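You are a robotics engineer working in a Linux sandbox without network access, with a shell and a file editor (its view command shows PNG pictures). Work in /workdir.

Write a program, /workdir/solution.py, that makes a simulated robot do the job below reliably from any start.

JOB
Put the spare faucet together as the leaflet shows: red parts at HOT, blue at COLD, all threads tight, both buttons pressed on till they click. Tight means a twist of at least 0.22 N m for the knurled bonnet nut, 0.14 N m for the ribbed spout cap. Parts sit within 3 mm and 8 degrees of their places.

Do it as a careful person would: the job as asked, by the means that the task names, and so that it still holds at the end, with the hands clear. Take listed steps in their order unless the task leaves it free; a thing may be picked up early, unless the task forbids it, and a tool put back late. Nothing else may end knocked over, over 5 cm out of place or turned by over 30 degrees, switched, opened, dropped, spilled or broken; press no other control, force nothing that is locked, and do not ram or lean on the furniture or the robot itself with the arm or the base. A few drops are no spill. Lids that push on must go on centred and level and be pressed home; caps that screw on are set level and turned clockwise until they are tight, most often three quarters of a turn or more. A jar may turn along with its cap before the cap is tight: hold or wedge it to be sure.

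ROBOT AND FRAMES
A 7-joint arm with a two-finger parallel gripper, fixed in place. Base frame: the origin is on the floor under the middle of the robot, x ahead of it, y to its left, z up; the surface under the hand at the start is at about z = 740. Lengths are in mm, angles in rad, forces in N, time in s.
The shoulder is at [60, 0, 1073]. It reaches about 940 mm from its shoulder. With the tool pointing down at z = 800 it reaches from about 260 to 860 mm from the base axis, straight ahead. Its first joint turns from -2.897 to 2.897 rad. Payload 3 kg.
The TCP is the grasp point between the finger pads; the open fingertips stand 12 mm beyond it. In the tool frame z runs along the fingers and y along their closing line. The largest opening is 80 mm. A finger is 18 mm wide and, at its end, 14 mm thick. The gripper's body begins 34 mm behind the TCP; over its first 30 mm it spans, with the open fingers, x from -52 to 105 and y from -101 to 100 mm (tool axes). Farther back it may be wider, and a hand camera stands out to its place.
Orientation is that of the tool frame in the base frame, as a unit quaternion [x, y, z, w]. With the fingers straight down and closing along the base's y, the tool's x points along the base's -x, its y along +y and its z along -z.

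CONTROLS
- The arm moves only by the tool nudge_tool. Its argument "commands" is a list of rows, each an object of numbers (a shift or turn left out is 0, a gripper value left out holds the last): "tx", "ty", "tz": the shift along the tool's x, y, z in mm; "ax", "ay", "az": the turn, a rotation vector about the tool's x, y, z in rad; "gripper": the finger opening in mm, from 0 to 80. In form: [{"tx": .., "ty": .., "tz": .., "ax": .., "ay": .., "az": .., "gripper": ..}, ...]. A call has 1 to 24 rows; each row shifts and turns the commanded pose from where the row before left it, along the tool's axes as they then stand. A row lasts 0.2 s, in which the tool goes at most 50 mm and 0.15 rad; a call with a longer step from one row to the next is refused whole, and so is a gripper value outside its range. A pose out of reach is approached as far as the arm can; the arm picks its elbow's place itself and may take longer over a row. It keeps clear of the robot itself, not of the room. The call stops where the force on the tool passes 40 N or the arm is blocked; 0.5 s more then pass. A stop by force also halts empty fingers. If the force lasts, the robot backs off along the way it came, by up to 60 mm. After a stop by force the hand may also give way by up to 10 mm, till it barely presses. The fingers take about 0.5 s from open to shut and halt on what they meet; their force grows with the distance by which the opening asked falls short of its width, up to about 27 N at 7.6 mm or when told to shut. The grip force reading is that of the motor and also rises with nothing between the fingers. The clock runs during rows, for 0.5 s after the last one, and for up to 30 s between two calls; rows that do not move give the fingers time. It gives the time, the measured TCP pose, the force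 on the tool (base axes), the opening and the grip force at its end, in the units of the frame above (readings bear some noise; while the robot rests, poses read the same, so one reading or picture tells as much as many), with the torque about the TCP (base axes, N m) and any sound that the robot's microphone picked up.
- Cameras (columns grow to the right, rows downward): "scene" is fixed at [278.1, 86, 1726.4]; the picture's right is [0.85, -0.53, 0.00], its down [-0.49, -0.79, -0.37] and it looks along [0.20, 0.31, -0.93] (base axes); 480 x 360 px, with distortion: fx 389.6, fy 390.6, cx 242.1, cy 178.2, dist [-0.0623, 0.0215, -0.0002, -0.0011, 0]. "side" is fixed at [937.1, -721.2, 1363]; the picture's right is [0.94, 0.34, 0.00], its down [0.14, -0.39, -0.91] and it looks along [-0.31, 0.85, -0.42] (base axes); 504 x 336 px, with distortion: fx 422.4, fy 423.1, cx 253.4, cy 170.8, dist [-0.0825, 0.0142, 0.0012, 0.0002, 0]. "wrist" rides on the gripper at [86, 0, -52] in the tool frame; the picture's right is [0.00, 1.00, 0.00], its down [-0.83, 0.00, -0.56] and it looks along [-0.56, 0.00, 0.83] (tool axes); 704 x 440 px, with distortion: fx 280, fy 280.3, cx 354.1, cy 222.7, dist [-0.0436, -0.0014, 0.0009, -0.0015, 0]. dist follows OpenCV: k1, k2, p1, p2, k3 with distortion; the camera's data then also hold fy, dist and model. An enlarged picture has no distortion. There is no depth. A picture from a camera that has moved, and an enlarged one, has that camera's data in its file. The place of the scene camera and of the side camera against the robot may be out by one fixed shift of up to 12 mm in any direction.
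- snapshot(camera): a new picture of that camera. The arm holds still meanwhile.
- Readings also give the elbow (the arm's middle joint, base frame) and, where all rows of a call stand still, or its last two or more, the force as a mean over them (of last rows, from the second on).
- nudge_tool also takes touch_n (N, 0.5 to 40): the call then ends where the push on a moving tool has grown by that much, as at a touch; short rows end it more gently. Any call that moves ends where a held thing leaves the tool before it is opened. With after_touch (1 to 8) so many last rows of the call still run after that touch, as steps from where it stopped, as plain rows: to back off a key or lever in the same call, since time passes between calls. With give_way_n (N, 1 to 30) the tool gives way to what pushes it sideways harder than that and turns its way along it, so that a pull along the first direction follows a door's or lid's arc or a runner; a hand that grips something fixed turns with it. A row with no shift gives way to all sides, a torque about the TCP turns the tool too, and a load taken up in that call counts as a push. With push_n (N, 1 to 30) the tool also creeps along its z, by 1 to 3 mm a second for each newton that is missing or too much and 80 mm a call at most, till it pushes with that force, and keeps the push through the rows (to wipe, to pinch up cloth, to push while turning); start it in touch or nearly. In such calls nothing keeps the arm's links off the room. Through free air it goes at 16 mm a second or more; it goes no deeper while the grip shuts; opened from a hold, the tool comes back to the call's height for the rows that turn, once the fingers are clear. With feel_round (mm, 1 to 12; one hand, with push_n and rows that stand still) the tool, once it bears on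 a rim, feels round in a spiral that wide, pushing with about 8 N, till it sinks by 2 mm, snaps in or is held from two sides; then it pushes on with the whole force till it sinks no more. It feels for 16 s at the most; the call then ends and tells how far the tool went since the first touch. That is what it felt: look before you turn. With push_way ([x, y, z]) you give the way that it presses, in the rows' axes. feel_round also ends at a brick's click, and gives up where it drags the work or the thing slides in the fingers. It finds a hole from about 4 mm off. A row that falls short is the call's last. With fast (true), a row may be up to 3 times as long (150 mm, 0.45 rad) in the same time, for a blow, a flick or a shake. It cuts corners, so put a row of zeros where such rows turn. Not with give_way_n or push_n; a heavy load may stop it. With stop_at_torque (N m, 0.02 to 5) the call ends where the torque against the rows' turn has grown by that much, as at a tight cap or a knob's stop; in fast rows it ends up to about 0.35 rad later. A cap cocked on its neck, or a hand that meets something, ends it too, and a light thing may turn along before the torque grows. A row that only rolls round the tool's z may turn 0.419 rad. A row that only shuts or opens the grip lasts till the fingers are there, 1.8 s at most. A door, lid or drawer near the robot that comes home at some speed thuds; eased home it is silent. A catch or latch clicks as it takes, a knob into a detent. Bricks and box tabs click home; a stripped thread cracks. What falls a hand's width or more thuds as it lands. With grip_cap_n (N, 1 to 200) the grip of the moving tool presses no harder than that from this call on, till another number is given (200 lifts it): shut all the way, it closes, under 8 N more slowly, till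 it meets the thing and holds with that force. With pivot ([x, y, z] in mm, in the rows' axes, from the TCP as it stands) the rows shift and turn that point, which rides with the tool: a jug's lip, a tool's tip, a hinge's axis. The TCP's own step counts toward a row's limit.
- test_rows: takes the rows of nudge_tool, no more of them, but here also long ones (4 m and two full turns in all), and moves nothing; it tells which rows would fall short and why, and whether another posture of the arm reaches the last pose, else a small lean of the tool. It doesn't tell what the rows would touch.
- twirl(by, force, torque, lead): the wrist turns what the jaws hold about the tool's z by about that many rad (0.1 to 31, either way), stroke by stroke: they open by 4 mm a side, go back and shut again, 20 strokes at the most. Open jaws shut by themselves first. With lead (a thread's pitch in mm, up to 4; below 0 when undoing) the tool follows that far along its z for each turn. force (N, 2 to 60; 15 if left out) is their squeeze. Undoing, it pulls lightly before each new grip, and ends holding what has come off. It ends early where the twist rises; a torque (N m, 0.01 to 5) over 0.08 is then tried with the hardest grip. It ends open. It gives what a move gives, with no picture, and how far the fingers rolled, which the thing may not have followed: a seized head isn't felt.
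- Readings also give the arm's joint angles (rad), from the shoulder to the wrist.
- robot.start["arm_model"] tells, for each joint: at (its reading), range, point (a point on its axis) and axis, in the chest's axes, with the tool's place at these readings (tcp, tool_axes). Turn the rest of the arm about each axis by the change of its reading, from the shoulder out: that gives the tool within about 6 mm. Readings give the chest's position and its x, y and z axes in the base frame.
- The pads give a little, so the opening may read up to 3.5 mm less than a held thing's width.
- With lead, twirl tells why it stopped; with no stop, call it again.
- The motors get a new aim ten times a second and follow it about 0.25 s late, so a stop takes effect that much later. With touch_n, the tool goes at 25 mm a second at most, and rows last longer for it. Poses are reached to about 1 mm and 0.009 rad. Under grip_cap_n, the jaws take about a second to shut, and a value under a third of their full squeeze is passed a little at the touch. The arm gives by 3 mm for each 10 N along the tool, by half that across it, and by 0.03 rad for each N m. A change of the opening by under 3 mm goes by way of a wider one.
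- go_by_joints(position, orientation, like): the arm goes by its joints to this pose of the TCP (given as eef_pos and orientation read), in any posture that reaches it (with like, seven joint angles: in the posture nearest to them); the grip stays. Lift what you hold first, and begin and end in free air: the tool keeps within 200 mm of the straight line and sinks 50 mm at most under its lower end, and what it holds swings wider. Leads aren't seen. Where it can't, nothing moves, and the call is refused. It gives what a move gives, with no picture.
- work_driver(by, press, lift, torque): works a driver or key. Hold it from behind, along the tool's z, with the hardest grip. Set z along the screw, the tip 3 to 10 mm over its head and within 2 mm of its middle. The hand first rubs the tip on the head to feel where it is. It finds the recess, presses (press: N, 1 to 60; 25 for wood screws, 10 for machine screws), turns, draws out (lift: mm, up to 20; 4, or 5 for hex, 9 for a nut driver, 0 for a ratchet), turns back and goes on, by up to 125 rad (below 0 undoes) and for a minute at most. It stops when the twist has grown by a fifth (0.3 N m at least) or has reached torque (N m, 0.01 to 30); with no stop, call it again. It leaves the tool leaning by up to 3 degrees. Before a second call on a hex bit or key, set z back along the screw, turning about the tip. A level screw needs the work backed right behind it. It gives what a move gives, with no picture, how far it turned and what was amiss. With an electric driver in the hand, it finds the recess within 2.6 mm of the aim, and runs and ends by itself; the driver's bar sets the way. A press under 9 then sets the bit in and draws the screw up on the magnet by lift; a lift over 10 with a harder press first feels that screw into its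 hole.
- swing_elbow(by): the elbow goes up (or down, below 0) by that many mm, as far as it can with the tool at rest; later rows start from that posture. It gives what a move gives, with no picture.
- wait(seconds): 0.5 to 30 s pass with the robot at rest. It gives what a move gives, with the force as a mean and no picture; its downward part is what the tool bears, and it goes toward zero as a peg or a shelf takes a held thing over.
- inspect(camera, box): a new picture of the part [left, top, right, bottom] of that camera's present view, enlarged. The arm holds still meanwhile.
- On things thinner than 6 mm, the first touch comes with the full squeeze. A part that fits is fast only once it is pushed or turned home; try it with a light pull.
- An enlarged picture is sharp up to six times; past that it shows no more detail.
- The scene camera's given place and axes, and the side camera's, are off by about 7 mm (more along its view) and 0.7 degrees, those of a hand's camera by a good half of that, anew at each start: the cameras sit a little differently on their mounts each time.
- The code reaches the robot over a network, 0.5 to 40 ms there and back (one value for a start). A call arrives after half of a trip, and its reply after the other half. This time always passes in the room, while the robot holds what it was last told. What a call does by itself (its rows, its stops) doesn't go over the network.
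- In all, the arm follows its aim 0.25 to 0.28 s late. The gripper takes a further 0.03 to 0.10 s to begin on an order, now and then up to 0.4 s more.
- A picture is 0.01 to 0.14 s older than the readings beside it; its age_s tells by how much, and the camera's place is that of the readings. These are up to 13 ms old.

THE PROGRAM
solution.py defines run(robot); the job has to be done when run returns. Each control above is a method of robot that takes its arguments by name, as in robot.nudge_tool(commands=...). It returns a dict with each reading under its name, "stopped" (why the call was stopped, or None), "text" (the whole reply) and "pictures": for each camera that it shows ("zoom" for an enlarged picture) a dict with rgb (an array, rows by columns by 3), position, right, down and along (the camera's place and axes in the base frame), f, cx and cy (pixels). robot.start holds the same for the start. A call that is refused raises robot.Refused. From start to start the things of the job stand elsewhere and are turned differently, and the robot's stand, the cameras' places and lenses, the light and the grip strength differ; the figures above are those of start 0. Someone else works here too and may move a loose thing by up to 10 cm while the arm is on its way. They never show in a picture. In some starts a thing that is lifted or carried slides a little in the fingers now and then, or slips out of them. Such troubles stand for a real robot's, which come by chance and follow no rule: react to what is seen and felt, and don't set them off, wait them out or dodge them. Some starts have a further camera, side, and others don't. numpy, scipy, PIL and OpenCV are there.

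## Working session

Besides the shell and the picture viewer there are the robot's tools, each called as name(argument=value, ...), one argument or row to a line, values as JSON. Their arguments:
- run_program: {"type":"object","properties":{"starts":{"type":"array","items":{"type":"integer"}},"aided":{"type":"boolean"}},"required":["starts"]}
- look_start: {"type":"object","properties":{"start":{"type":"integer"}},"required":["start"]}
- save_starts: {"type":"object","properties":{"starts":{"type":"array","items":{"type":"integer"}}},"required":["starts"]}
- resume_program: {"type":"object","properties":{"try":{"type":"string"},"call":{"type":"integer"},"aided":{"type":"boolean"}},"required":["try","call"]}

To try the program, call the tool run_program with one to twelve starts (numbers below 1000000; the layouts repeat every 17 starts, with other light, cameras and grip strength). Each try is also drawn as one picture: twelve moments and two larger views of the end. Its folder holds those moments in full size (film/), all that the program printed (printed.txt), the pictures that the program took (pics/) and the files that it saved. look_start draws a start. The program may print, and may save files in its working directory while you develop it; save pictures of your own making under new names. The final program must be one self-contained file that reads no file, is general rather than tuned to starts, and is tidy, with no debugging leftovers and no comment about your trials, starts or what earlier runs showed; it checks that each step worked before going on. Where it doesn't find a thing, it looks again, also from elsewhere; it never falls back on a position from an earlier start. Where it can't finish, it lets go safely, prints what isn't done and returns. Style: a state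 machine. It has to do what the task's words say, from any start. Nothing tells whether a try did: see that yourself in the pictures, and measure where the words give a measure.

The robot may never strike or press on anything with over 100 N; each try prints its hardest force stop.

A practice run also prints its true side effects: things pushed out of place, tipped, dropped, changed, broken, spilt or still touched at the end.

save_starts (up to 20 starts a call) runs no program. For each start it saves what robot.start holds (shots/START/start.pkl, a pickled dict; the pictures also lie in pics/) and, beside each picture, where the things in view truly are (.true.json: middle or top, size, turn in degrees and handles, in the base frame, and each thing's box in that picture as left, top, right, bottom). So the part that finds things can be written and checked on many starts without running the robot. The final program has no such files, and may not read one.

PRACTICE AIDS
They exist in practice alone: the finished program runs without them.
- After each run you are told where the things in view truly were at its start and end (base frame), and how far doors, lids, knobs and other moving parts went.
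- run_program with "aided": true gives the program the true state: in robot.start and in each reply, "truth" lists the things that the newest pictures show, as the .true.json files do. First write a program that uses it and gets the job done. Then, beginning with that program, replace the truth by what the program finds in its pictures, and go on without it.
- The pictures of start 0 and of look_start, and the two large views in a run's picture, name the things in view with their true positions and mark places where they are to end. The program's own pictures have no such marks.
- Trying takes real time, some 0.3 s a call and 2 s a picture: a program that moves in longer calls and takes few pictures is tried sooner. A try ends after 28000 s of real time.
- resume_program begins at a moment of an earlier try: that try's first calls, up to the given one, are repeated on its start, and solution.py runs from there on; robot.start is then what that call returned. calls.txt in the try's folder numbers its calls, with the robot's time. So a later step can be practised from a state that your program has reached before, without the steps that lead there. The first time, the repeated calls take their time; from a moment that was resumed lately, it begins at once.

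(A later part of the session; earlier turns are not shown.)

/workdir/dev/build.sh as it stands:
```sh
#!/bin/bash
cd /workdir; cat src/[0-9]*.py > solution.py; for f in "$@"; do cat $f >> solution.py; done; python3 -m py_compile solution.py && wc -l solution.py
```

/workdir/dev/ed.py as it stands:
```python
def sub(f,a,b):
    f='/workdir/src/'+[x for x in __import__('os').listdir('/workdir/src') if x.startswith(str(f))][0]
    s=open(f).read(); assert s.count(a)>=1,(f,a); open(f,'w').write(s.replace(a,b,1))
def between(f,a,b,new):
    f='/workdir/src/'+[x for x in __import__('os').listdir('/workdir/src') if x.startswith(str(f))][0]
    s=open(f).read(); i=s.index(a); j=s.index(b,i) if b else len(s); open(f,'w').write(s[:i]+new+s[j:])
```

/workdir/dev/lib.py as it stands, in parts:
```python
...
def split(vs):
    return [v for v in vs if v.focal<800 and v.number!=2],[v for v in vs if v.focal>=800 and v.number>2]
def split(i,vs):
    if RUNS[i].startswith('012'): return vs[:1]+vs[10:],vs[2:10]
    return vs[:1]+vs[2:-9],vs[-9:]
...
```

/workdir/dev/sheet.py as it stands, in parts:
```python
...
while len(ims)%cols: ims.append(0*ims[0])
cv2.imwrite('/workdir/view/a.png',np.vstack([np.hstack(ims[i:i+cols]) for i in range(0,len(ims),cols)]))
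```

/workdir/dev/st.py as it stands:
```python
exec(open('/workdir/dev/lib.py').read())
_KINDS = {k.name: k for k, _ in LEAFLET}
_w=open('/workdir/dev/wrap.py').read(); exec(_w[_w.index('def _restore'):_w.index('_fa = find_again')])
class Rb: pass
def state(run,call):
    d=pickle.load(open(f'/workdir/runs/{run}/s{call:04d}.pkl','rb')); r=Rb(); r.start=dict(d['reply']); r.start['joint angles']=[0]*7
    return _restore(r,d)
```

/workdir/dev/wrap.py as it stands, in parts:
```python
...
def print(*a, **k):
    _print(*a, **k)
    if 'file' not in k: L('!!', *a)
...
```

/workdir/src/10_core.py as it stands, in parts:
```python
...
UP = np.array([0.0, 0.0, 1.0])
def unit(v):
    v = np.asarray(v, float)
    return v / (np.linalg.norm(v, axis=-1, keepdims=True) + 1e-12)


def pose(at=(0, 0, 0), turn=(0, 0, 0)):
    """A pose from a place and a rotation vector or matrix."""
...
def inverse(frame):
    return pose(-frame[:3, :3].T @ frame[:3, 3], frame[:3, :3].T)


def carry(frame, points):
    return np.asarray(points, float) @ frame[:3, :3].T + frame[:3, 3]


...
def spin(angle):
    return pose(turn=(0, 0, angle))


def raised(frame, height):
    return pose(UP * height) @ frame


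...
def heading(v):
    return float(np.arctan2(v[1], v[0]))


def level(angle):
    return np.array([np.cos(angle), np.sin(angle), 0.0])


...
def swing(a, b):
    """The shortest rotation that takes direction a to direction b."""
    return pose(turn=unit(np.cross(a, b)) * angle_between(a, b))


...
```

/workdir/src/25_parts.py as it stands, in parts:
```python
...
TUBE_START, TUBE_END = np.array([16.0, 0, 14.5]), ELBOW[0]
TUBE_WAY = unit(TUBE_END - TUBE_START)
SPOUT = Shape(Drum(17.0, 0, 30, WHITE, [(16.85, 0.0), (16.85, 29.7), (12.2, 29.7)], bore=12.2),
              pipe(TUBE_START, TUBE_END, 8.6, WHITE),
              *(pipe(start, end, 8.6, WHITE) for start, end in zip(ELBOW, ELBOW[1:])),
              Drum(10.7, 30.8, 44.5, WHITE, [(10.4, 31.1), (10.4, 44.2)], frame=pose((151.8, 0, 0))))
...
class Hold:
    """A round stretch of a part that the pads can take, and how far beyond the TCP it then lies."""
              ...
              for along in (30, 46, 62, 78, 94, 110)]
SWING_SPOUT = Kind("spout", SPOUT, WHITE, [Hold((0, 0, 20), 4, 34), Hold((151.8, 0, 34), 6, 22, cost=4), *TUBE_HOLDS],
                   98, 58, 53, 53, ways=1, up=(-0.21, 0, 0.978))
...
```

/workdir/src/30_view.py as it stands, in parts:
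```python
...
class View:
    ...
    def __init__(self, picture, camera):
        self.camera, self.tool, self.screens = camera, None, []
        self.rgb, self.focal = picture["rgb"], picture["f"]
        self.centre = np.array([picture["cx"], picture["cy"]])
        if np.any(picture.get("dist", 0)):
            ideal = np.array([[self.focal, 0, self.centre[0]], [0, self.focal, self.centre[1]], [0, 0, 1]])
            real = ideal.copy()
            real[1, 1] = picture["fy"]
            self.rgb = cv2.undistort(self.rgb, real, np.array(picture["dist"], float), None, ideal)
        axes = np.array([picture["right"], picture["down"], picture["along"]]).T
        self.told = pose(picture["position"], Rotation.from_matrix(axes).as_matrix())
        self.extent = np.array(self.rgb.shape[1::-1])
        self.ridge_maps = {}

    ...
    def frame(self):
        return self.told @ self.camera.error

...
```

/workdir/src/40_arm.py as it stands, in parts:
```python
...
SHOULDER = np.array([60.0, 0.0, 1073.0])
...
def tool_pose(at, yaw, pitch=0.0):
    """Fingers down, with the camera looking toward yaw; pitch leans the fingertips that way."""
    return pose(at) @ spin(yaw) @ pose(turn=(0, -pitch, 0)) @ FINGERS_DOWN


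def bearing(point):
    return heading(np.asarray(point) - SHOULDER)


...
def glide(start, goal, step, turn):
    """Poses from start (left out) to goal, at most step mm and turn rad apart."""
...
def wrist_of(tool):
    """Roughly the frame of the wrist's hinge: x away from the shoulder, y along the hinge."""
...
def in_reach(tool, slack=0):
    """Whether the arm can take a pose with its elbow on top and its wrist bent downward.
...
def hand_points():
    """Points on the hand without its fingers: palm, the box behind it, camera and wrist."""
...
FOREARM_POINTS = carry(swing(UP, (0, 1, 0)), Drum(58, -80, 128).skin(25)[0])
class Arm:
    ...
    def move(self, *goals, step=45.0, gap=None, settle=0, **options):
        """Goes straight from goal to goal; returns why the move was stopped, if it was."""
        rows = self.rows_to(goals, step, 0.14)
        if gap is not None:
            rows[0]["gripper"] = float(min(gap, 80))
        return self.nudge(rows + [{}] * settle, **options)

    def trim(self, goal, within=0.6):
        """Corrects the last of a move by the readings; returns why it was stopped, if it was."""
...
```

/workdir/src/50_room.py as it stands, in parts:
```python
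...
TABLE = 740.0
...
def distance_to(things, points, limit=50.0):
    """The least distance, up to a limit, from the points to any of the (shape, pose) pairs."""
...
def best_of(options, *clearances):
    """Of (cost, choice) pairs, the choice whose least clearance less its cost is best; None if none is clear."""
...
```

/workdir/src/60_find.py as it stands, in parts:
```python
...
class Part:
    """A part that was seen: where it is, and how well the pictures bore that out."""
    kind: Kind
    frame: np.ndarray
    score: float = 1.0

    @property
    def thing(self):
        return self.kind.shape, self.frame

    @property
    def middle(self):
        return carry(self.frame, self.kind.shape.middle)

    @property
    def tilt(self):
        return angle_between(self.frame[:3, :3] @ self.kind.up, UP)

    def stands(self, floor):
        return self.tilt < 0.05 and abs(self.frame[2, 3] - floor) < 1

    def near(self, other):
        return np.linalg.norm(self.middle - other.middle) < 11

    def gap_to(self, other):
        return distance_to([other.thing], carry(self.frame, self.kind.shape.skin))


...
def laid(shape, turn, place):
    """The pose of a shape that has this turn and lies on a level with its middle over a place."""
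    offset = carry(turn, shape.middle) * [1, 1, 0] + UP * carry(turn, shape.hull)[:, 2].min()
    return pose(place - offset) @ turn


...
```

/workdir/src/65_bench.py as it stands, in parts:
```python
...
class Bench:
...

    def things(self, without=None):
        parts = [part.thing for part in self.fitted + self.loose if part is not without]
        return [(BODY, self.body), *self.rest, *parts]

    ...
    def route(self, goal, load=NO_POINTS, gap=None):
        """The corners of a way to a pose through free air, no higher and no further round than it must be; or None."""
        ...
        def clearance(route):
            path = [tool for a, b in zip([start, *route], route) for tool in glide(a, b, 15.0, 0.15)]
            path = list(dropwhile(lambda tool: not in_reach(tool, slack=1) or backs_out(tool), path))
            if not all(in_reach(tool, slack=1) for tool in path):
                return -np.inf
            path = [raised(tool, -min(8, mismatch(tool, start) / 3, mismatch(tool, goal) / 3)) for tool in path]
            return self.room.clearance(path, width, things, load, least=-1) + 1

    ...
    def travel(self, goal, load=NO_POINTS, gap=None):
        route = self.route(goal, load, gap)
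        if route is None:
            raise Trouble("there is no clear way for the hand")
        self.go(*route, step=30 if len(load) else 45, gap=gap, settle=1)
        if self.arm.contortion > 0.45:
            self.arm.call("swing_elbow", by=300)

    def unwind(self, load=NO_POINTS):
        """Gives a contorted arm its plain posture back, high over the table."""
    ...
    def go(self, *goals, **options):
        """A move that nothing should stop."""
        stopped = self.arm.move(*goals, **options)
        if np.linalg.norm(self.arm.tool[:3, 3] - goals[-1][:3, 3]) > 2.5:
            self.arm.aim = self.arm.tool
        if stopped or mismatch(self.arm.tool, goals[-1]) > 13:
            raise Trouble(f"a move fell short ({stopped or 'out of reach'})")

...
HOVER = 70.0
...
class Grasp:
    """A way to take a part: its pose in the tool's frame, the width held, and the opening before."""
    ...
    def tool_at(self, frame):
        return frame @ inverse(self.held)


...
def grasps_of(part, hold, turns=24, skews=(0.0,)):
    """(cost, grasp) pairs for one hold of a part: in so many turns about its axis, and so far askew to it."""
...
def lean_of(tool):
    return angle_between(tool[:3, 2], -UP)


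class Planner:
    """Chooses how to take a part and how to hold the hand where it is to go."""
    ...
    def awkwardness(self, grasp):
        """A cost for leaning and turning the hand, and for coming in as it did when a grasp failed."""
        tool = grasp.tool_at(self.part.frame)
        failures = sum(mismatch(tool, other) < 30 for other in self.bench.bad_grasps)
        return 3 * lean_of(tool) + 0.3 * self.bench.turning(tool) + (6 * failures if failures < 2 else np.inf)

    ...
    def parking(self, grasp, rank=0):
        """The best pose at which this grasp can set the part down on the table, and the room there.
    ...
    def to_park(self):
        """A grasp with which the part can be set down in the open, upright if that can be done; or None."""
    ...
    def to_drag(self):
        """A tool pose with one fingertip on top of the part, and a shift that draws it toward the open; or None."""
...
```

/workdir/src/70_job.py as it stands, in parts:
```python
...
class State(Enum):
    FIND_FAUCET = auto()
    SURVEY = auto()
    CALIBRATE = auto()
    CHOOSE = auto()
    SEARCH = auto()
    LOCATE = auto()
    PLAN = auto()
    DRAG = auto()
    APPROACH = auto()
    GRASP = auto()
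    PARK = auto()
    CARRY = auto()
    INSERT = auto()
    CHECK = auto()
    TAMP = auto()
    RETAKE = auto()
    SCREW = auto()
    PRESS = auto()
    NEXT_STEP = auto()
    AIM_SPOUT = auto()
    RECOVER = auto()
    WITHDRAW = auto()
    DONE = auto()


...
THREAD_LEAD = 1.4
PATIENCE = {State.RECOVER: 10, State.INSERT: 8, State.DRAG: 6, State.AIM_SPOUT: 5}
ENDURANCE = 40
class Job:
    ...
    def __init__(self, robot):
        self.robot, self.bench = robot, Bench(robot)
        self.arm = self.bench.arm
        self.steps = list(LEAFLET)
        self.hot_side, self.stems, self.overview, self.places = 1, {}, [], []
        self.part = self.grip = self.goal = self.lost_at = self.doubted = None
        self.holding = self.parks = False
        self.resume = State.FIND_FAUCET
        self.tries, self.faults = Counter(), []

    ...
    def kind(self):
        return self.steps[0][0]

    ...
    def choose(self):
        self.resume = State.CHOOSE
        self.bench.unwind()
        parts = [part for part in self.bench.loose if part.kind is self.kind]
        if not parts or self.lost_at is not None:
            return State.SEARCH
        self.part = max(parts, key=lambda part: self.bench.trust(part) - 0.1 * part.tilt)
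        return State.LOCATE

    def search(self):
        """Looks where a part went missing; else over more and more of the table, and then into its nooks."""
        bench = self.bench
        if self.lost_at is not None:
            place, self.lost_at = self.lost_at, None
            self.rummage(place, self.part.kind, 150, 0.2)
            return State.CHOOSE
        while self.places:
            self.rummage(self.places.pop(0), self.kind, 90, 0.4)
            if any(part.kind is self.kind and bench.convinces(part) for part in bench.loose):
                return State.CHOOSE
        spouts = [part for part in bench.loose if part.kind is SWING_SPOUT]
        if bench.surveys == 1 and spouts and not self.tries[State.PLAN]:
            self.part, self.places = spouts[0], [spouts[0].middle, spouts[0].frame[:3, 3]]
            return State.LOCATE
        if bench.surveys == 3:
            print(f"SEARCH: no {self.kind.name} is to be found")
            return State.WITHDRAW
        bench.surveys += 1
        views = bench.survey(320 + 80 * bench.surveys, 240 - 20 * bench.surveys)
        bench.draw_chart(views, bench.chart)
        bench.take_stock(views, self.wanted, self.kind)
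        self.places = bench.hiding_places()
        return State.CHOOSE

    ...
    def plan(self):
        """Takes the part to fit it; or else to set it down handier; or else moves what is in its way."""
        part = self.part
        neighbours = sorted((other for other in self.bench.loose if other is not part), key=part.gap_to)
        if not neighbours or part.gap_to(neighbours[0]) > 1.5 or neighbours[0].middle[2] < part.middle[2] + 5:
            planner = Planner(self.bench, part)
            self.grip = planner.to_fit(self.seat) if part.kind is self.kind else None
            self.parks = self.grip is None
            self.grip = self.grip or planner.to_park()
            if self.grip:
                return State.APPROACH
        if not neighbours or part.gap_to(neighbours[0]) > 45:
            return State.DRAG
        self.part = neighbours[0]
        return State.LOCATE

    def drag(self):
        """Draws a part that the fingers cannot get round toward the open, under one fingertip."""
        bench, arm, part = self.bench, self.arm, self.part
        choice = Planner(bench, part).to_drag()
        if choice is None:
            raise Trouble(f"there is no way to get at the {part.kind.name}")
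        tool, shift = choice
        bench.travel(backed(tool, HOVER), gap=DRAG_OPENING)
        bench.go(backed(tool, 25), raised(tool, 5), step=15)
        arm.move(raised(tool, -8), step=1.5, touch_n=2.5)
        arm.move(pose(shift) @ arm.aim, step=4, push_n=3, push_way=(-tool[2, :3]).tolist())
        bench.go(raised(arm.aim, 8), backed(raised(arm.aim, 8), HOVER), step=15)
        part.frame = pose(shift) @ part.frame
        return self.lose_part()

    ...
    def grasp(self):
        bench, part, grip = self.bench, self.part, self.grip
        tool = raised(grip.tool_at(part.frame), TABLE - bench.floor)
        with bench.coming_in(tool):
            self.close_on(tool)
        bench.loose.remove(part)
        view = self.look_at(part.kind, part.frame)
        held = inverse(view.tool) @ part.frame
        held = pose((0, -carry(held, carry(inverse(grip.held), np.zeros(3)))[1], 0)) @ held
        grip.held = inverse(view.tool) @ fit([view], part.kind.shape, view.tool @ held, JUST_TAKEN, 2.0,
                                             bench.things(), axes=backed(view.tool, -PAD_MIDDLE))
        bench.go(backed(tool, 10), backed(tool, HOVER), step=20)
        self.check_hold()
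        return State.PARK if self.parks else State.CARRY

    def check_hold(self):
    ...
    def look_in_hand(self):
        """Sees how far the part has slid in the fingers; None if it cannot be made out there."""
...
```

```bash
cd /workdir && cat > /tmp/e.py <<'E'
exec(open('dev/ed.py').read())
sub(25,'''TUBE_WAY = unit(TUBE_END - TUBE_START)
''','''TUBE_WAY, OUTLET = unit(TUBE_END - TUBE_START), (151.8, 0, 34)
''')
sub(25,"Hold((151.8, 0, 34), 6, 22, cost=4)","Hold(OUTLET, 6, 22, cost=4)")
s=open('src/65_bench.py').read()
open('src/65_bench.py','w').write(s.rstrip('\n')+'''

    def stroke(self, grasp, stray):
        """The tool poses between which the held spout's outlet rakes a stray part nearer, and the room there."""
        resting = laid(SPOUT, swing(SWING_SPOUT.up, UP), (TABLE + 1.5) * UP)
        resting = pose(carry(resting, OUTLET) * (-1, -1, 0)) @ resting
        hull, options = carry(stray.frame, stray.kind.shape.hull), []
        for veer, turn in product(np.linspace(-0.9, 0.9, 7), np.linspace(-1.5, 1.5, 11)):
            way = level(bearing(stray.middle) + veer)
            behind = stray.middle * (1, 1, 0) + way * (((hull - stray.middle) @ way).max() + 17)
            tool = grasp.tool_at(pose(behind) @ spin(heading(way) + turn) @ resting)
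            if all(in_reach(at, slack=-1) for at in (tool, raised(tool, HOVER), pose(-50 * way) @ tool)):
                options.append((4 * abs(veer) + abs(turn), (tool, pose(-50 * way) @ tool)))
        load = carry(grasp.held, SPOUT.skin)
        others = [thing for thing in self.things if thing[0] is not stray.kind.shape]

        def room(ends):
            return 2 * min(self.bench.room.clearance(ends[:1], grasp.width, self.things, load),
                           self.bench.room.clearance(glide(*ends, 17, 1), grasp.width, others, load))

        ends = best_of(options, room)
        return ends, -np.inf if ends is None else room(ends)

    def to_rake(self, stray):
        """A grasp of the spout with which it can fetch a stray part, or None."""
        options = [(cost + self.awkwardness(grasp), grasp)
                   for hold in SWING_SPOUT.holds for cost, grasp in grasps_of(self.part, hold)]
        return best_of(options, self.room_for_hand, self.room_for_part, lambda grasp: self.stroke(grasp, stray)[1],
                       lambda grasp: self.parking(grasp)[1])
''')
sub(70,"    GRASP = auto()\n","    GRASP = auto()\n    RAKE = auto()\n")
sub(70,"State.DRAG: 6","State.DRAG: 8")
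sub(70,"self.lost_at = self.doubted = None","self.lost_at = self.doubted = self.stray = None")
sub(70,'''        self.resume = State.CHOOSE
        self.bench.unwind()''','''        self.resume, self.stray = State.CHOOSE, None
        self.bench.unwind()''')
sub(70,'''            self.grip = self.grip or planner.to_park()
''','''            if self.stray and part.kind is SWING_SPOUT:
                self.grip = planner.to_rake(self.stray)
            self.grip = self.grip or planner.to_park()
''')
sub(70,'''under one fingertip."""
        bench, arm, part = self.bench, self.arm, self.part
        choice = Planner(bench, part).to_drag()
''','''under one fingertip;
        where that is of no use, goes for the spout."""
        bench, arm, part = self.bench, self.arm, self.part
        choice = Planner(bench, part).to_drag()
        if (choice is None or self.tries[State.DRAG] > 2) and bench.loose_spout not in (None, part):
            self.stray, self.part = part, bench.loose_spout
            return State.LOCATE
''')
sub(70,'''        spouts = [part for part in bench.loose if part.kind is SWING_SPOUT]
        if bench.surveys == 1 and spouts and not self.tries[State.PLAN]:
            self.part, self.places = spouts[0], [spouts[0].middle, spouts[0].frame[:3, 3]]
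''','''        if bench.surveys == 1 and bench.loose_spout and not self.tries[State.PLAN]:
            self.part = bench.loose_spout
            self.places = [self.part.middle, self.part.frame[:3, 3]]
''')
sub(65,'''    def things(self, without=None):''','''    @property
    def loose_spout(self):
        return next((part for part in self.loose if part.kind is SWING_SPOUT), None)

    def things(self, without=None):''')
sub(70,'''        return State.PARK if self.parks else State.CARRY
''','''        if self.stray and part.kind is SWING_SPOUT:
            return State.RAKE
        return State.PARK if self.parks else State.CARRY

    def rake(self):
        """Sets the spout's outlet down behind a part that is out of reach, and draws it nearer."""
        bench, arm = self.bench, self.arm
        self.look_in_hand()
        ends = Planner(bench, self.part).stroke(self.grip, self.stray)[0]
        if ends:
            bench.travel(raised(ends[0], HOVER), self.load)
            bench.go(raised(ends[0], 50), step=15)
            if not arm.move(ends[0], step=4, touch_n=3):
                arm.trim(ends[0])
                arm.move(ends[1], step=4, touch_n=6)
            bench.go(raised(arm.aim, HOVER), step=15)
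        return State.PARK
''')
E
python3 /tmp/e.py; awk 'length>120' src/*.py; sed -n 84,87p src/60_find.py; cat > /tmp/t5.py <<'E'
exec(open('dev/st.py').read())
from multiprocessing import Pool
def sim(a):
    run,call,r,da=a; out=[]
    j=state(run,call); b=j.bench; p=j.part; s=b.loose_spout; B=inverse(b.body)
    if r: p.frame=pose((SHOULDER+r*level(bearing(carry(b.body,(100,250,0)))+da))*(1,1,0)+740*UP)
    if s is None: return run+' no spout'
    for k in range(4):
        P=Planner(b,s); t=time.process_time(); g=P.to_rake(p)
        if g:
            e,room=P.stroke(g,p); out.append(f'{run} {p.kind.name} {carry(B,p.middle)} k{k} held{g.held[:3,3]} lean{lean_of(e[0]):.2f} room{room:.1f} shift{(e[1]-e[0])[:2,3]} route{b.route(raised(e[0],70),carry(g.held,SPOUT.hull)) is not None} cpu{time.process_time()-t:.0f}'); break
        out.append(f'{run} {p.kind.name} {carry(B,p.middle)} k{k} none tilt{s.tilt:.2f} cpu{time.process_time()-t:.0f}')
        g=P.to_park(); f=P.parking(g)[0]; s.frame=f
        if s.tilt<0.6: s.frame=laid(SPOUT,swing(f[:3,:3]@s.kind.up,UP)@pose(turn=f[:3,:3]),np.array([*s.middle[:2],b.floor]))
        b.parkings.append(s.middle)
    return '\n'.join(out)
def plan_call(run,n):
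    import re
    return int(re.findall(r'^PLAN .* call(\d+)',open(f'runs/{run}/log.txt').read(),re.M)[n])
cases=[('043_start6801',62,0,0),('043_start6801',62,950,-.03)]+[(r,plan_call(r,n),d,0) for r,n,d in (('032_start104',2,920),('032_start104',6,940),('032_start117',8,930),('032_start117',4,930),('031_start113',1,930))]
with Pool(2) as pool:
    for s in pool.imap(sim,cases): print(s)
E
python3 /tmp/t5.py
```

```text
@dataclass(eq=False)
class Part:
043_start6801 no spout
043_start6801 no spout
032_start104 red cartridge [175.44 319.8   22.81] k0 none tilt0.04 cpu69
032_start104 red cartridge [175.44 319.8   22.81] k1 none tilt0.00 cpu26
032_start104 red cartridge [175.44 319.8   22.81] k2 none tilt0.00 cpu33
032_start104 red cartridge [175.44 319.8   22.81] k3 none tilt0.00 cpu80
032_start104 chrome bell [190.12 333.38  15.21] k0 none tilt0.04 cpu51
032_start104 chrome bell [190.12 333.38  15.21] k1 none tilt0.00 cpu49
032_start104 chrome bell [190.12 333.38  15.21] k2 none tilt0.00 cpu65
032_start104 chrome bell [190.12 333.38  15.21] k3 none tilt0.00 cpu35
032_start117 chrome bell [168.44 286.96  15.11] k0 held[-8.86 -0.   25.24] lean0.23 room0.2 shift[-45.96  19.7 ] routeTrue cpu76
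032_start117 blue cartridge [168.44 286.96  22.71] k0 none tilt0.17 cpu70
032_start117 blue cartridge [168.44 286.96  22.71] k1 none tilt0.00 cpu39
032_start117 blue cartridge [168.44 286.96  22.71] k2 none tilt0.00 cpu39
032_start117 blue cartridge [168.44 286.96  22.71] k3 none tilt0.00 cpu38
031_start113 rubber seat [135.93 270.95   4.82] k0 none tilt1.55 cpu17
031_start113 rubber seat [135.93 270.95   4.82] k1 none tilt1.55 cpu24
031_start113 rubber seat [135.93 270.95   4.82] k2 none tilt0.00 cpu34
031_start113 rubber seat [135.93 270.95   4.82] k3 none tilt0.00 cpu35
```

```bash
cd /workdir && cat > /tmp/t6.py <<'E'
exec(open('dev/st.py').read())
import re
def plan_call(run,n): return int(re.findall(r'^PLAN .* call(\d+)',open(f'runs/{run}/log.txt').read(),re.M)[n])
for run,n in (('031_start113',1),('032_start117',4)):
    j=state(run,plan_call(run,n)); b=j.bench; p=j.part; s=b.loose_spout; B=inverse(b.body)
    p.frame=pose((SHOULDER+930*level(bearing(carry(b.body,(100,250,0)))))*(1,1,0)+740*UP)
    print(run,b.chart.high,[(q.kind.name,carry(B,q.middle)[:2].round()) for q in b.loose if np.linalg.norm(q.middle-p.middle)<260])
    P=Planner(b,s); _b=best_of
    for pitch in (0,.3,.6):
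        rest=swing(SWING_SPOUT.up,UP); g=Grasp(inverse(tool_pose(carry(rest,(0,0,24)),0,pitch))@rest,34,48); load=carry(g.held,SPOUT.skin)
        def best_of(o,*c):
            print(' pitch',pitch,len(o),[round(c[0](e),1) for _,e in sorted(o,key=lambda x:x[0])[:14]])
            if o:
                e=min(o,key=lambda x:x[0])[1]; print('   stray',distance_to([p.thing],carry(e[0],load)),'things',distance_to(P.things,carry(e[0],load)),'furn',distance_to(b.room.furniture,carry(e[0],load)),distance_to(b.room.furniture,carry(e[0],hand_points())),distance_to(b.room.furniture,carry(wrist_of(e[0]),FOREARM_POINTS)))
            return _b(o,*c)
        P.stroke(g,p)
    best_of=_b
E
python3 /tmp/t6.py
```

```text
031_start113 [318. 318.] [('bonnet nut', array([100.,  17.])), ('rubber seat', array([136., 271.])), ('acrylic knob', array([ -7., 245.])), ('chrome bell', array([ 96., 208.]))]
 pitch 0 0 []
 pitch 0.3 21 [np.float64(-3.1), np.float64(-17.1), np.float64(-20.3), np.float64(-16.9), np.float64(-16.4), np.float64(-7.7), np.float64(-11.5), np.float64(-24.1), np.float64(-17.1), np.float64(-16.1), np.float64(-17.1), np.float64(-7.7), np.float64(-17.0), np.float64(-26.5)]
   stray 5.852823735216365 things 2.799190654307722 furn 27.218990071288914 20.29678417494067 45.618233952279525
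 pitch 0.6 14 [np.float64(-50.5), np.float64(-35.2), np.float64(-35.2), np.float64(-45.7), np.float64(-53.2), np.float64(-35.2), np.float64(-35.2), np.float64(-42.4), np.float64(-53.2), np.float64(-35.2), np.float64(-40.7), np.float64(-35.2), np.float64(-35.2), np.float64(-53.2)]
   stray 6.150517779299429 things 6.150517779299429 furn 24.925566554668762 -73.67802716981703 -32.10499739674469
032_start117 [321. 318.] [('red button', array([104., 270.])), ('blue cartridge', array([168., 287.])), ('chrome bell', array([ 72., 200.]))]
 pitch 0 0 []
 pitch 0.3 21 [np.float64(-17.1), np.float64(-17.1), np.float64(-31.0), np.float64(-17.1), np.float64(-26.4), np.float64(-17.2), np.float64(-17.2), np.float64(-35.6), np.float64(-17.2), np.float64(-25.2), np.float64(-17.2), np.float64(-16.6), np.float64(-17.2), np.float64(-39.0)]
   stray -2.473293202198988 things -7.473167646650833 furn 23.549789088178432 -1.8671092375591343 19.67946511452118
 pitch 0.6 14 [np.float64(-61.5), np.float64(-7.2), np.float64(-11.8), np.float64(-55.9), np.float64(-66.2), np.float64(-5.0), np.float64(-18.2), np.float64(-53.0), np.float64(-69.5), np.float64(-8.7), np.float64(-53.0), np.float64(-25.2), np.float64(-9.8), np.float64(-71.5)]
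   stray 3.5004696151457324 things 3.5004696151457324 furn 2.754896142329983 -90.25661590622224 -50.44661320450746
```

```bash
cd /workdir && mkdir -p dev/src_rake && cp src/*.py dev/src_rake/ && cp dev/src_v3/*.py src/ && dev/build.sh && md5sum solution.py dev/final_v3.py; rm -rf runs/04[1-4]*/pics
```

```text
2455 solution.py
3634927521daee4662bee9c0cd8af5df  solution.py
3634927521daee4662bee9c0cd8af5df  dev/final_v3.py
```

run_program(
  starts=[6800,6808,6812,6815,6816,8501],
)

```text
start 6800: the program ran to its end; ended at 1222 s after 710 calls; force stops 1, the hardest at 40 N; side effects: none; picture: runs/045_start6800/film.png
truly, at the start (base frame, mm): rubber seat middle [662.0, 538.0, 745.0], turned 119.0 degrees; red cartridge middle [667.0, 271.0, 763.0], turned -68.0 degrees; chrome bell middle [486.0, 314.0, 757.0], turned 82.0 degrees; acrylic knob middle [682.0, 363.0, 751.0], turned 72.0 degrees; rubber seat middle [404.0, 124.0, 745.0], turned -82.0 degrees; blue cartridge middle [569.0, 501.0, 763.0], turned -129.0 degrees; chrome bell middle [683.0, 105.0, 757.0], turned -69.0 degrees; acrylic knob middle [528.0, -3.0, 751.0], turned 104.0 degrees; brass diverter middle [622.0, 71.0, 755.0], turned -9.0 degrees; nylon ring middle [386.0, 450.0, 744.0], turned 7.0 degrees; swing spout middle [453.0, 225.0, 761.0], turned -79.0 degrees; knurled bonnet nut middle [487.0, 489.0, 747.0], turned 132.0 degrees; red button middle [473.0, 381.0, 747.0], turned 127.0 degrees; knurled bonnet nut middle [541.0, 73.0, 747.0], turned 3.0 degrees; blue button middle [393.0, 74.0, 747.0], turned -173.0 degrees; ribbed spout cap middle [416.0, 520.0, 751.0], turned 48.0 degrees
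truly, at the end (base frame, mm): rubber seat middle [610.0, 153.0, 789.0], turned -175.0 degrees; red cartridge middle [610.0, 357.0, 817.0], turned -88.0 degrees; chrome bell middle [611.0, 357.0, 801.0], turned 82.0 degrees; acrylic knob middle [611.0, 153.0, 829.0], turned 88.0 degrees; rubber seat middle [610.0, 356.0, 789.0], turned -62.0 degrees; blue cartridge middle [610.0, 153.0, 817.0], turned 89.0 degrees; chrome bell middle [609.0, 153.0, 801.0], turned -69.0 degrees; acrylic knob middle [610.0, 357.0, 829.0], turned -179.0 degrees; brass diverter middle [610.0, 255.0, 823.0], turned 6.0 degrees; nylon ring middle [610.0, 255.0, 789.0], turned -24.0 degrees; swing spout middle [536.0, 255.0, 824.0], turned -90.0 degrees; knurled bonnet nut middle [610.0, 357.0, 806.0], turned 102.0 degrees; red button middle [610.0, 357.0, 842.0], turned 112.0 degrees; knurled bonnet nut middle [610.0, 153.0, 806.0], turned -5.0 degrees; blue button middle [610.0, 153.0, 841.0], turned -172.0 degrees; ribbed spout cap middle [610.0, 255.0, 836.0], turned 19.0 degrees
GRASP: the fingers did not close on the rubber seat
GRASP: the fingers did not close on the rubber seat
The faucet is put together.

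start 6808: the program ran to its end; ended at 1164 s after 743 calls; force stops 1, the hardest at 40 N; side effects: none; picture: runs/045_start6808/film.png
truly, at the start (base frame, mm): rubber seat middle [422.0, 410.0, 745.0], turned -90.0 degrees; red cartridge middle [543.0, 41.0, 763.0], turned -104.0 degrees; chrome bell middle [778.0, 234.0, 757.0], turned 174.0 degrees; acrylic knob middle [593.0, 305.0, 751.0], turned 62.0 degrees; rubber seat middle [591.0, 385.0, 745.0], turned -105.0 degrees; blue cartridge middle [798.0, 374.0, 763.0], turned -27.0 degrees; chrome bell middle [608.0, 19.0, 757.0], turned -55.0 degrees; acrylic knob middle [521.0, 98.0, 751.0], turned -101.0 degrees; brass diverter middle [596.0, 244.0, 755.0], turned 49.0 degrees; nylon ring middle [415.0, 473.0, 744.0], turned 37.0 degrees; swing spout middle [432.0, 302.0, 761.0], turned 166.0 degrees; knurled bonnet nut middle [599.0, 456.0, 747.0], turned 82.0 degrees; red button middle [545.0, 405.0, 747.0], turned 8.0 degrees; knurled bonnet nut middle [795.0, 168.0, 747.0], turned -116.0 degrees; blue button middle [421.0, 59.0, 747.0], turned -3.0 degrees; ribbed spout cap middle [797.0, 297.0, 751.0], turned 83.0 degrees
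truly, at the end (base frame, mm): red cartridge middle [710.0, 357.0, 817.0], turned -89.0 degrees; chrome bell middle [710.0, 356.0, 801.0], turned -170.0 degrees; acrylic knob middle [710.0, 153.0, 829.0], turned 89.0 degrees; chrome bell middle [709.0, 153.0, 801.0], turned -40.0 degrees; acrylic knob middle [710.0, 356.0, 829.0], turned -89.0 degrees; nylon ring middle [710.0, 255.0, 789.0], turned 8.0 degrees; swing spout middle [636.0, 255.0, 824.0], turned -90.0 degrees; knurled bonnet nut middle [710.0, 153.0, 806.0], turned 42.0 degrees; red button middle [710.0, 357.0, 842.0], turned -7.0 degrees; knurled bonnet nut middle [710.0, 357.0, 806.0], turned -112.0 degrees; blue button middle [710.0, 153.0, 841.0], turned -3.0 degrees; ribbed spout cap middle [710.0, 255.0, 836.0], turned 82.0 degrees; wooden spout rest middle [510.0, 254.0, 760.0], turned 0.0 degrees
CARRY: a move fell short (stopped in row 8: the held thing left the tool; the commanded pose is now the measured one)
The faucet is put together.

start 6812: the program ran to its end; ended at 1758 s after 1027 calls; force stops 1, the hardest at 40 N; side effects: none; picture: runs/045_start6812/film.png
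truly, at the start (base frame, mm): rubber seat middle [494.0, 453.0, 745.0], turned -9.0 degrees; red cartridge middle [689.0, 114.0, 763.0], turned -163.0 degrees; chrome bell middle [530.0, 251.0, 757.0], turned 144.0 degrees; acrylic knob middle [328.0, 397.0, 751.0], turned 158.0 degrees; rubber seat middle [329.0, 197.0, 748.0], turned -12.0 degrees; blue cartridge middle [427.0, 401.0, 763.0], turned 76.0 degrees; chrome bell middle [515.0, 34.0, 757.0], turned 167.0 degrees; acrylic knob middle [439.0, 113.0, 751.0], turned -29.0 degrees; brass diverter middle [504.0, 486.0, 755.0], turned -73.0 degrees; nylon ring middle [350.0, 495.0, 744.0], turned -164.0 degrees; swing spout middle [391.0, 205.0, 761.0], turned 114.0 degrees; knurled bonnet nut middle [610.0, 457.0, 747.0], turned 87.0 degrees; red button middle [537.0, 446.0, 747.0], turned -49.0 degrees; knurled bonnet nut middle [663.0, -63.0, 747.0], turned -28.0 degrees; blue button middle [579.0, -90.0, 747.0], turned 138.0 degrees; ribbed spout cap middle [492.0, 385.0, 751.0], turned 136.0 degrees
truly, at the end (base frame, mm): rubber seat middle [610.0, 356.0, 789.0], turned -24.0 degrees; red cartridge middle [610.0, 357.0, 817.0], turned -179.0 degrees; chrome bell middle [610.0, 154.0, 801.0], turned -131.0 degrees; acrylic knob middle [610.0, 357.0, 829.0], turned -180.0 degrees; blue cartridge middle [610.0, 153.0, 817.0], turned -1.0 degrees; chrome bell middle [611.0, 357.0, 801.0], turned -163.0 degrees; acrylic knob middle [610.0, 153.0, 829.0], turned -1.0 degrees; brass diverter middle [610.0, 255.0, 823.0], turned -101.0 degrees; nylon ring middle [610.0, 255.0, 789.0], turned 166.0 degrees; swing spout middle [536.0, 255.0, 824.0], turned -90.0 degrees; knurled bonnet nut middle [610.0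, 357.0, 806.0], turned 77.0 degrees; red button middle [610.0, 357.0, 841.0], turned -65.0 degrees; knurled bonnet nut middle [610.0, 153.0, 806.0], turned -36.0 degrees; blue button middle [610.0, 153.0, 842.0], turned 169.0 degrees; ribbed spout cap middle [610.0, 255.0, 836.0], turned 109.0 degrees; wooden spout rest middle [410.0, 254.0, 760.0], turned 0.0 degrees
CARRY: a move fell short (stopped in row 6: the held thing left the tool; the commanded pose is now the measured one)
CHECK: the chrome bell is not on its post
PARK: a move fell short (stopped in row 16: the held thing left the tool; the commanded pose is now the measured one)
GRASP: a move fell short (stopped in row 4: the held thing left the tool; the commanded pose is now the measured one)
The faucet is put together.

start 6815: the program ran to its end; ended at 1075 s after 678 calls; force stops 0; side effects: none; picture: runs/045_start6815/film.png
truly, at the start (base frame, mm): rubber seat middle [603.0, 425.0, 745.0], turned -109.0 degrees; red cartridge middle [603.0, 60.0, 763.0], turned -122.0 degrees; chrome bell middle [781.0, 355.0, 757.0], turned 72.0 degrees; acrylic knob middle [530.0, 333.0, 751.0], turned 178.0 degrees; rubber seat middle [451.0, 163.0, 745.0], turned 123.0 degrees; blue cartridge middle [639.0, 363.0, 763.0], turned -49.0 degrees; chrome bell middle [790.0, -154.0, 757.0], turned 11.0 degrees; acrylic knob middle [688.0, -34.0, 751.0], turned 70.0 degrees; brass diverter middle [560.0, 20.0, 755.0], turned 152.0 degrees; nylon ring middle [444.0, -157.0, 744.0], turned 135.0 degrees; swing spout middle [490.0, 230.0, 771.0], turned -99.0 degrees; knurled bonnet nut middle [582.0, 147.0, 747.0], turned 129.0 degrees; red button middle [813.0, 424.0, 747.0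], turned 46.0 degrees; knurled bonnet nut middle [579.0, -90.0, 747.0], turned -69.0 degrees; blue button middle [461.0, -12.0, 747.0], turned 90.0 degrees; ribbed spout cap middle [795.0, 103.0, 751.0], turned -165.0 degrees
truly, at the end (base frame, mm): rubber seat middle [710.0, 54.0, 789.0], turned -139.0 degrees; red cartridge middle [710.0, 257.0, 817.0], turned -92.0 degrees; chrome bell middle [709.0, 257.0, 801.0], turned 58.0 degrees; acrylic knob middle [711.0, 54.0, 829.0], turned 180.0 degrees; rubber seat middle [710.0, 257.0, 789.0], turned 119.0 degrees; blue cartridge middle [710.0, 54.0, 817.0], turned -92.0 degrees; chrome bell middle [710.0, 53.0, 801.0], turned 25.0 degrees; acrylic knob middle [710.0, 257.0, 829.0], turned 88.0 degrees; brass diverter middle [710.0, 155.0, 823.0], turned 167.0 degrees; nylon ring middle [710.0, 155.0, 789.0], turned 165.0 degrees; swing spout middle [636.0, 155.0, 824.0], turned -90.0 degrees; knurled bonnet nut middle [710.0, 257.0, 806.0], turned 118.0 degrees; red button middle [710.0, 256.0, 842.0], turned 30.0 degrees; knurled bonnet nut middle [710.0, 54.0, 806.0], turned -60.0 degrees; blue button middle [710.0, 54.0, 841.0], turned 91.0 degrees; ribbed spout cap middle [710.0, 155.0, 836.0], turned -164.0 degrees
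The faucet is put together.

start 6816: the program ran to its end; ended at 1116 s after 692 calls; force stops 0; side effects: none; picture: runs/045_start6816/film.png
truly, at the start (base frame, mm): rubber seat middle [430.0, 595.0, 745.0], turned -138.0 degrees; red cartridge middle [513.0, -26.0, 763.0], turned 59.0 degrees; chrome bell middle [638.0, 556.0, 757.0], turned 71.0 degrees; acrylic knob middle [637.0, 241.0, 751.0], turned -169.0 degrees; rubber seat middle [282.0, 459.0, 745.0], turned 19.0 degrees; blue cartridge middle [451.0, 474.0, 763.0], turned -104.0 degrees; chrome bell middle [383.0, 162.0, 757.0], turned -91.0 degrees; acrylic knob middle [501.0, 38.0, 751.0], turned -86.0 degrees; brass diverter middle [432.0, 399.0, 755.0], turned -109.0 degrees; nylon ring middle [649.0, 400.0, 744.0], turned 136.0 degrees; swing spout middle [539.0, 516.0, 773.0], turned -9.0 degrees; knurled bonnet nut middle [362.0, 527.0, 747.0], turned -63.0 degrees; red button middle [295.0, 505.0, 747.0], turned -68.0 degrees; knurled bonnet nut middle [454.0, 291.0, 747.0], turned 15.0 degrees; blue button middle [579.0, 99.0, 747.0], turned -96.0 degrees; ribbed spout cap middle [250.0, 234.0, 751.0], turned -29.0 degrees
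truly, at the end (base frame, mm): rubber seat middle [560.0, 203.0, 789.0], turned -171.0 degrees; red cartridge middle [560.0, 407.0, 817.0], turned 88.0 degrees; chrome bell middle [561.0, 204.0, 801.0], turned 57.0 degrees; acrylic knob middle [560.0, 407.0, 829.0], turned 178.0 degrees; rubber seat middle [560.0, 407.0, 789.0], turned -11.0 degrees; blue cartridge middle [560.0, 204.0, 817.0], turned -90.0 degrees; chrome bell middle [560.0, 407.0, 801.0], turned -75.0 degrees; acrylic knob middle [560.0, 204.0, 829.0], turned 1.0 degrees; brass diverter middle [560.0, 305.0, 823.0], turned -127.0 degrees; nylon ring middle [560.0, 305.0, 789.0], turned 136.0 degrees; swing spout middle [486.0, 305.0, 824.0], turned -90.0 degrees; knurled bonnet nut middle [560.0, 204.0, 806.0], turned -120.0 degrees; red button middle [560.0, 407.0, 842.0], turned -98.0 degrees; knurled bonnet nut middle [560.0, 407.0, 806.0], turned 3.0 degrees; blue button middle [560.0, 204.0, 841.0], turned -81.0 degrees; ribbed spout cap middle [560.0, 305.0, 836.0], turned -44.0 degrees
The faucet is put together.

start 8501: the program ran to its end; ended at 1355 s after 817 calls; force stops 0; side effects: none; picture: runs/045_start8501/film.png
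truly, at the start (base frame, mm): rubber seat middle [383.0, 785.0, 745.0], turned 51.0 degrees; red cartridge middle [225.0, 303.0, 763.0], turned 123.0 degrees; chrome bell middle [276.0, 690.0, 757.0], turned -103.0 degrees; acrylic knob middle [152.0, 509.0, 751.0], turned 26.0 degrees; rubber seat middle [473.0, 293.0, 745.0], turned 30.0 degrees; blue cartridge middle [37.0, 508.0, 763.0], turned -77.0 degrees; chrome bell middle [548.0, 418.0, 757.0], turned -96.0 degrees; acrylic knob middle [245.0, 514.0, 751.0], turned 144.0 degrees; brass diverter middle [132.0, 565.0, 755.0], turned -150.0 degrees; nylon ring middle [336.0, 465.0, 744.0], turned 46.0 degrees; swing spout middle [279.0, 459.0, 759.0], turned -148.0 degrees; knurled bonnet nut middle [216.0, 626.0, 747.0], turned 4.0 degrees; red button middle [90.0, 424.0, 747.0], turned -49.0 degrees; knurled bonnet nut middle [449.0, 191.0, 747.0], turned 24.0 degrees; blue button middle [383.0, 377.0, 747.0], turned -48.0 degrees; ribbed spout cap middle [370.0, 677.0, 751.0], turned -57.0 degrees
truly, at the end (base frame, mm): red cartridge middle [321.0, 613.0, 817.0], turned 136.0 degrees; chrome bell middle [464.0, 469.0, 801.0], turned -130.0 degrees; acrylic knob middle [321.0, 613.0, 829.0], turned 44.0 degrees; rubber seat middle [320.0, 613.0, 789.0], turned 61.0 degrees; blue cartridge middle [465.0, 469.0, 817.0], turned -129.0 degrees; chrome bell middle [321.0, 612.0, 801.0], turned -66.0 degrees; acrylic knob middle [465.0, 469.0, 829.0], turned 141.0 degrees; brass diverter middle [393.0, 541.0, 823.0], turned 180.0 degrees; nylon ring middle [393.0, 541.0, 789.0], turned 30.0 degrees; swing spout middle [340.0, 489.0, 824.0], turned -45.0 degrees; knurled bonnet nut middle [321.0, 613.0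, 806.0], turned -18.0 degrees; red button middle [321.0, 613.0, 841.0], turned -64.0 degrees; knurled bonnet nut middle [464.0, 469.0, 806.0], turned 44.0 degrees; blue button middle [465.0, 469.0, 841.0], turned -49.0 degrees; ribbed spout cap middle [392.0, 541.0, 836.0], turned -56.0 degrees; wooden spout rest middle [257.0, 395.0, 760.0], turned 47.0 degrees
GRASP: the spout has slipped out of the fingers
The faucet is put together.
```

```bash
cd /workdir && cat > dev/posts.py <<'E'
import glob,json,cv2,numpy as np,sys
def aimed(run,post,h):
    out=[]
    for f in sorted(glob.glob(f'/workdir/runs/{run}/pics/*_zoom.json'),key=lambda f:int(f.split('/')[-1].split('_')[0])):
        d=json.load(open(f)); v=np.array([*post,740+h])-d['position']; z=v@d['along']
        if z<30: continue
        im=cv2.imread(f.replace('.json','.png')); H,W=im.shape[:2]
        u=d['f']*(v@d['right'])/z+d['cx']; w=d['f']*(v@d['down'])/z+d['cy']
        n=int(f.split('/')[-1].split('_')[0])
        if abs(u-W/2)<W*.15 and abs(w-H/2)<H*.3 and n>70 and H*z/d['f']<150:
            im=cv2.resize(im,(128,80),interpolation=cv2.INTER_AREA); cv2.putText(im,str(n),(2,11),0,.4,(0,0,255)); out.append(im)
    return out
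def row(ims,n=11): ims=ims[:n]; return np.hstack(ims+[np.zeros((80,128,3),np.uint8)]*(n-len(ims)))
rows=[row(aimed(r,p,h)) for r,p,h in eval(sys.argv[1])]
cv2.imwrite('/workdir/view/a.png',np.vstack(rows))
E
python3 dev/posts.py "[('045_start6808',(710,357),55),('045_start6808',(710,153),60),('045_start6808',(710,255),85),('045_start6812',(610,153),55),('045_start8501',(464,469),55)]"
```

```text
(no output)
```

View /workdir/view/a.png

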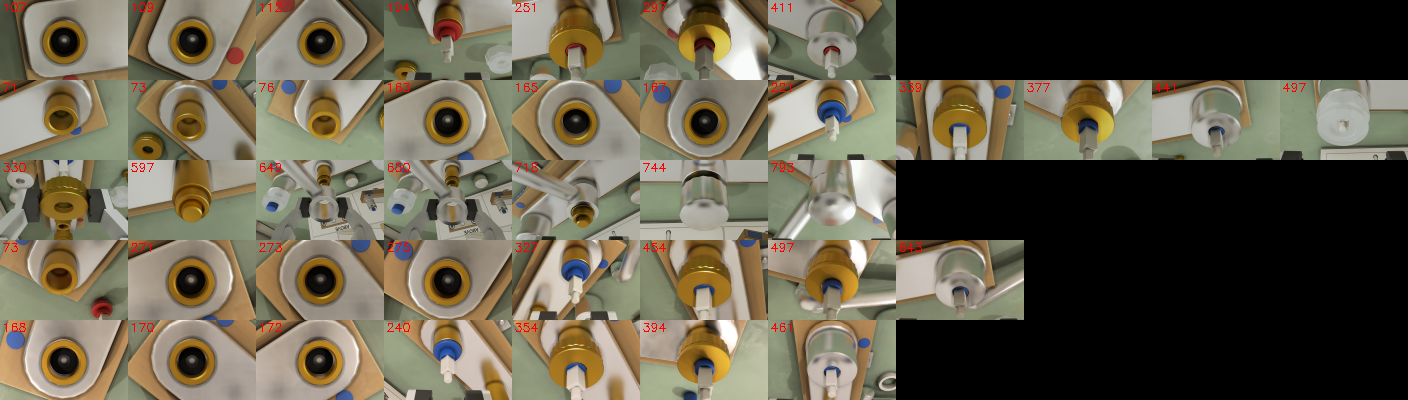

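```bash
cd /workdir && cmp solution.py dev/final_v3.py && echo same; grep -nE "\bopen\(|pickle|imread|imwrite|np\.load|truth|TODO" solution.py; grep -nE "#" solution.py | grep -v -- "-----" | cut -c1-140; grep -niE "layout|trial|earlier run|start [0-9]" solution.py; grep -n "print(" solution.py | cut -c1-130
```

```text
same
19:# Lengths are in mm, angles in rad; a pose is a 4 x 4 matrix.
253:# A part's origin is the middle of its underside. The faucet's origin is on the table
254:# under the middle post, with x away from the labels and y along the row of posts.
1939:            except Exception as trouble:  # also a refused call, or pictures that make no sense
1968:    # ---- getting to know the table
2020:    # ---- getting hold of a part
2212:    # ---- putting it on
2248:        enough = VALVE_TOP - 1 if kind is RUBBER_SEAT else kind.entered  # the fingertips cannot follow a seat in
2423:    # ---- when something goes wrong, and at the end
1940:                print(f"{state.name}: {trouble}")
1945:        print("Not done: " + "; ".join(undone) if undone else "The faucet is put together.")
2047:            print(f"SEARCH: no {self.kind.name} is to be found")
2253:            print(f"INSERT: the {kind.name} did not go on")
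2284:            print(f"CHECK: the {kind.name} is not on its post")
2288:            print(f"CHECK: the {kind.name} sits too high")
```

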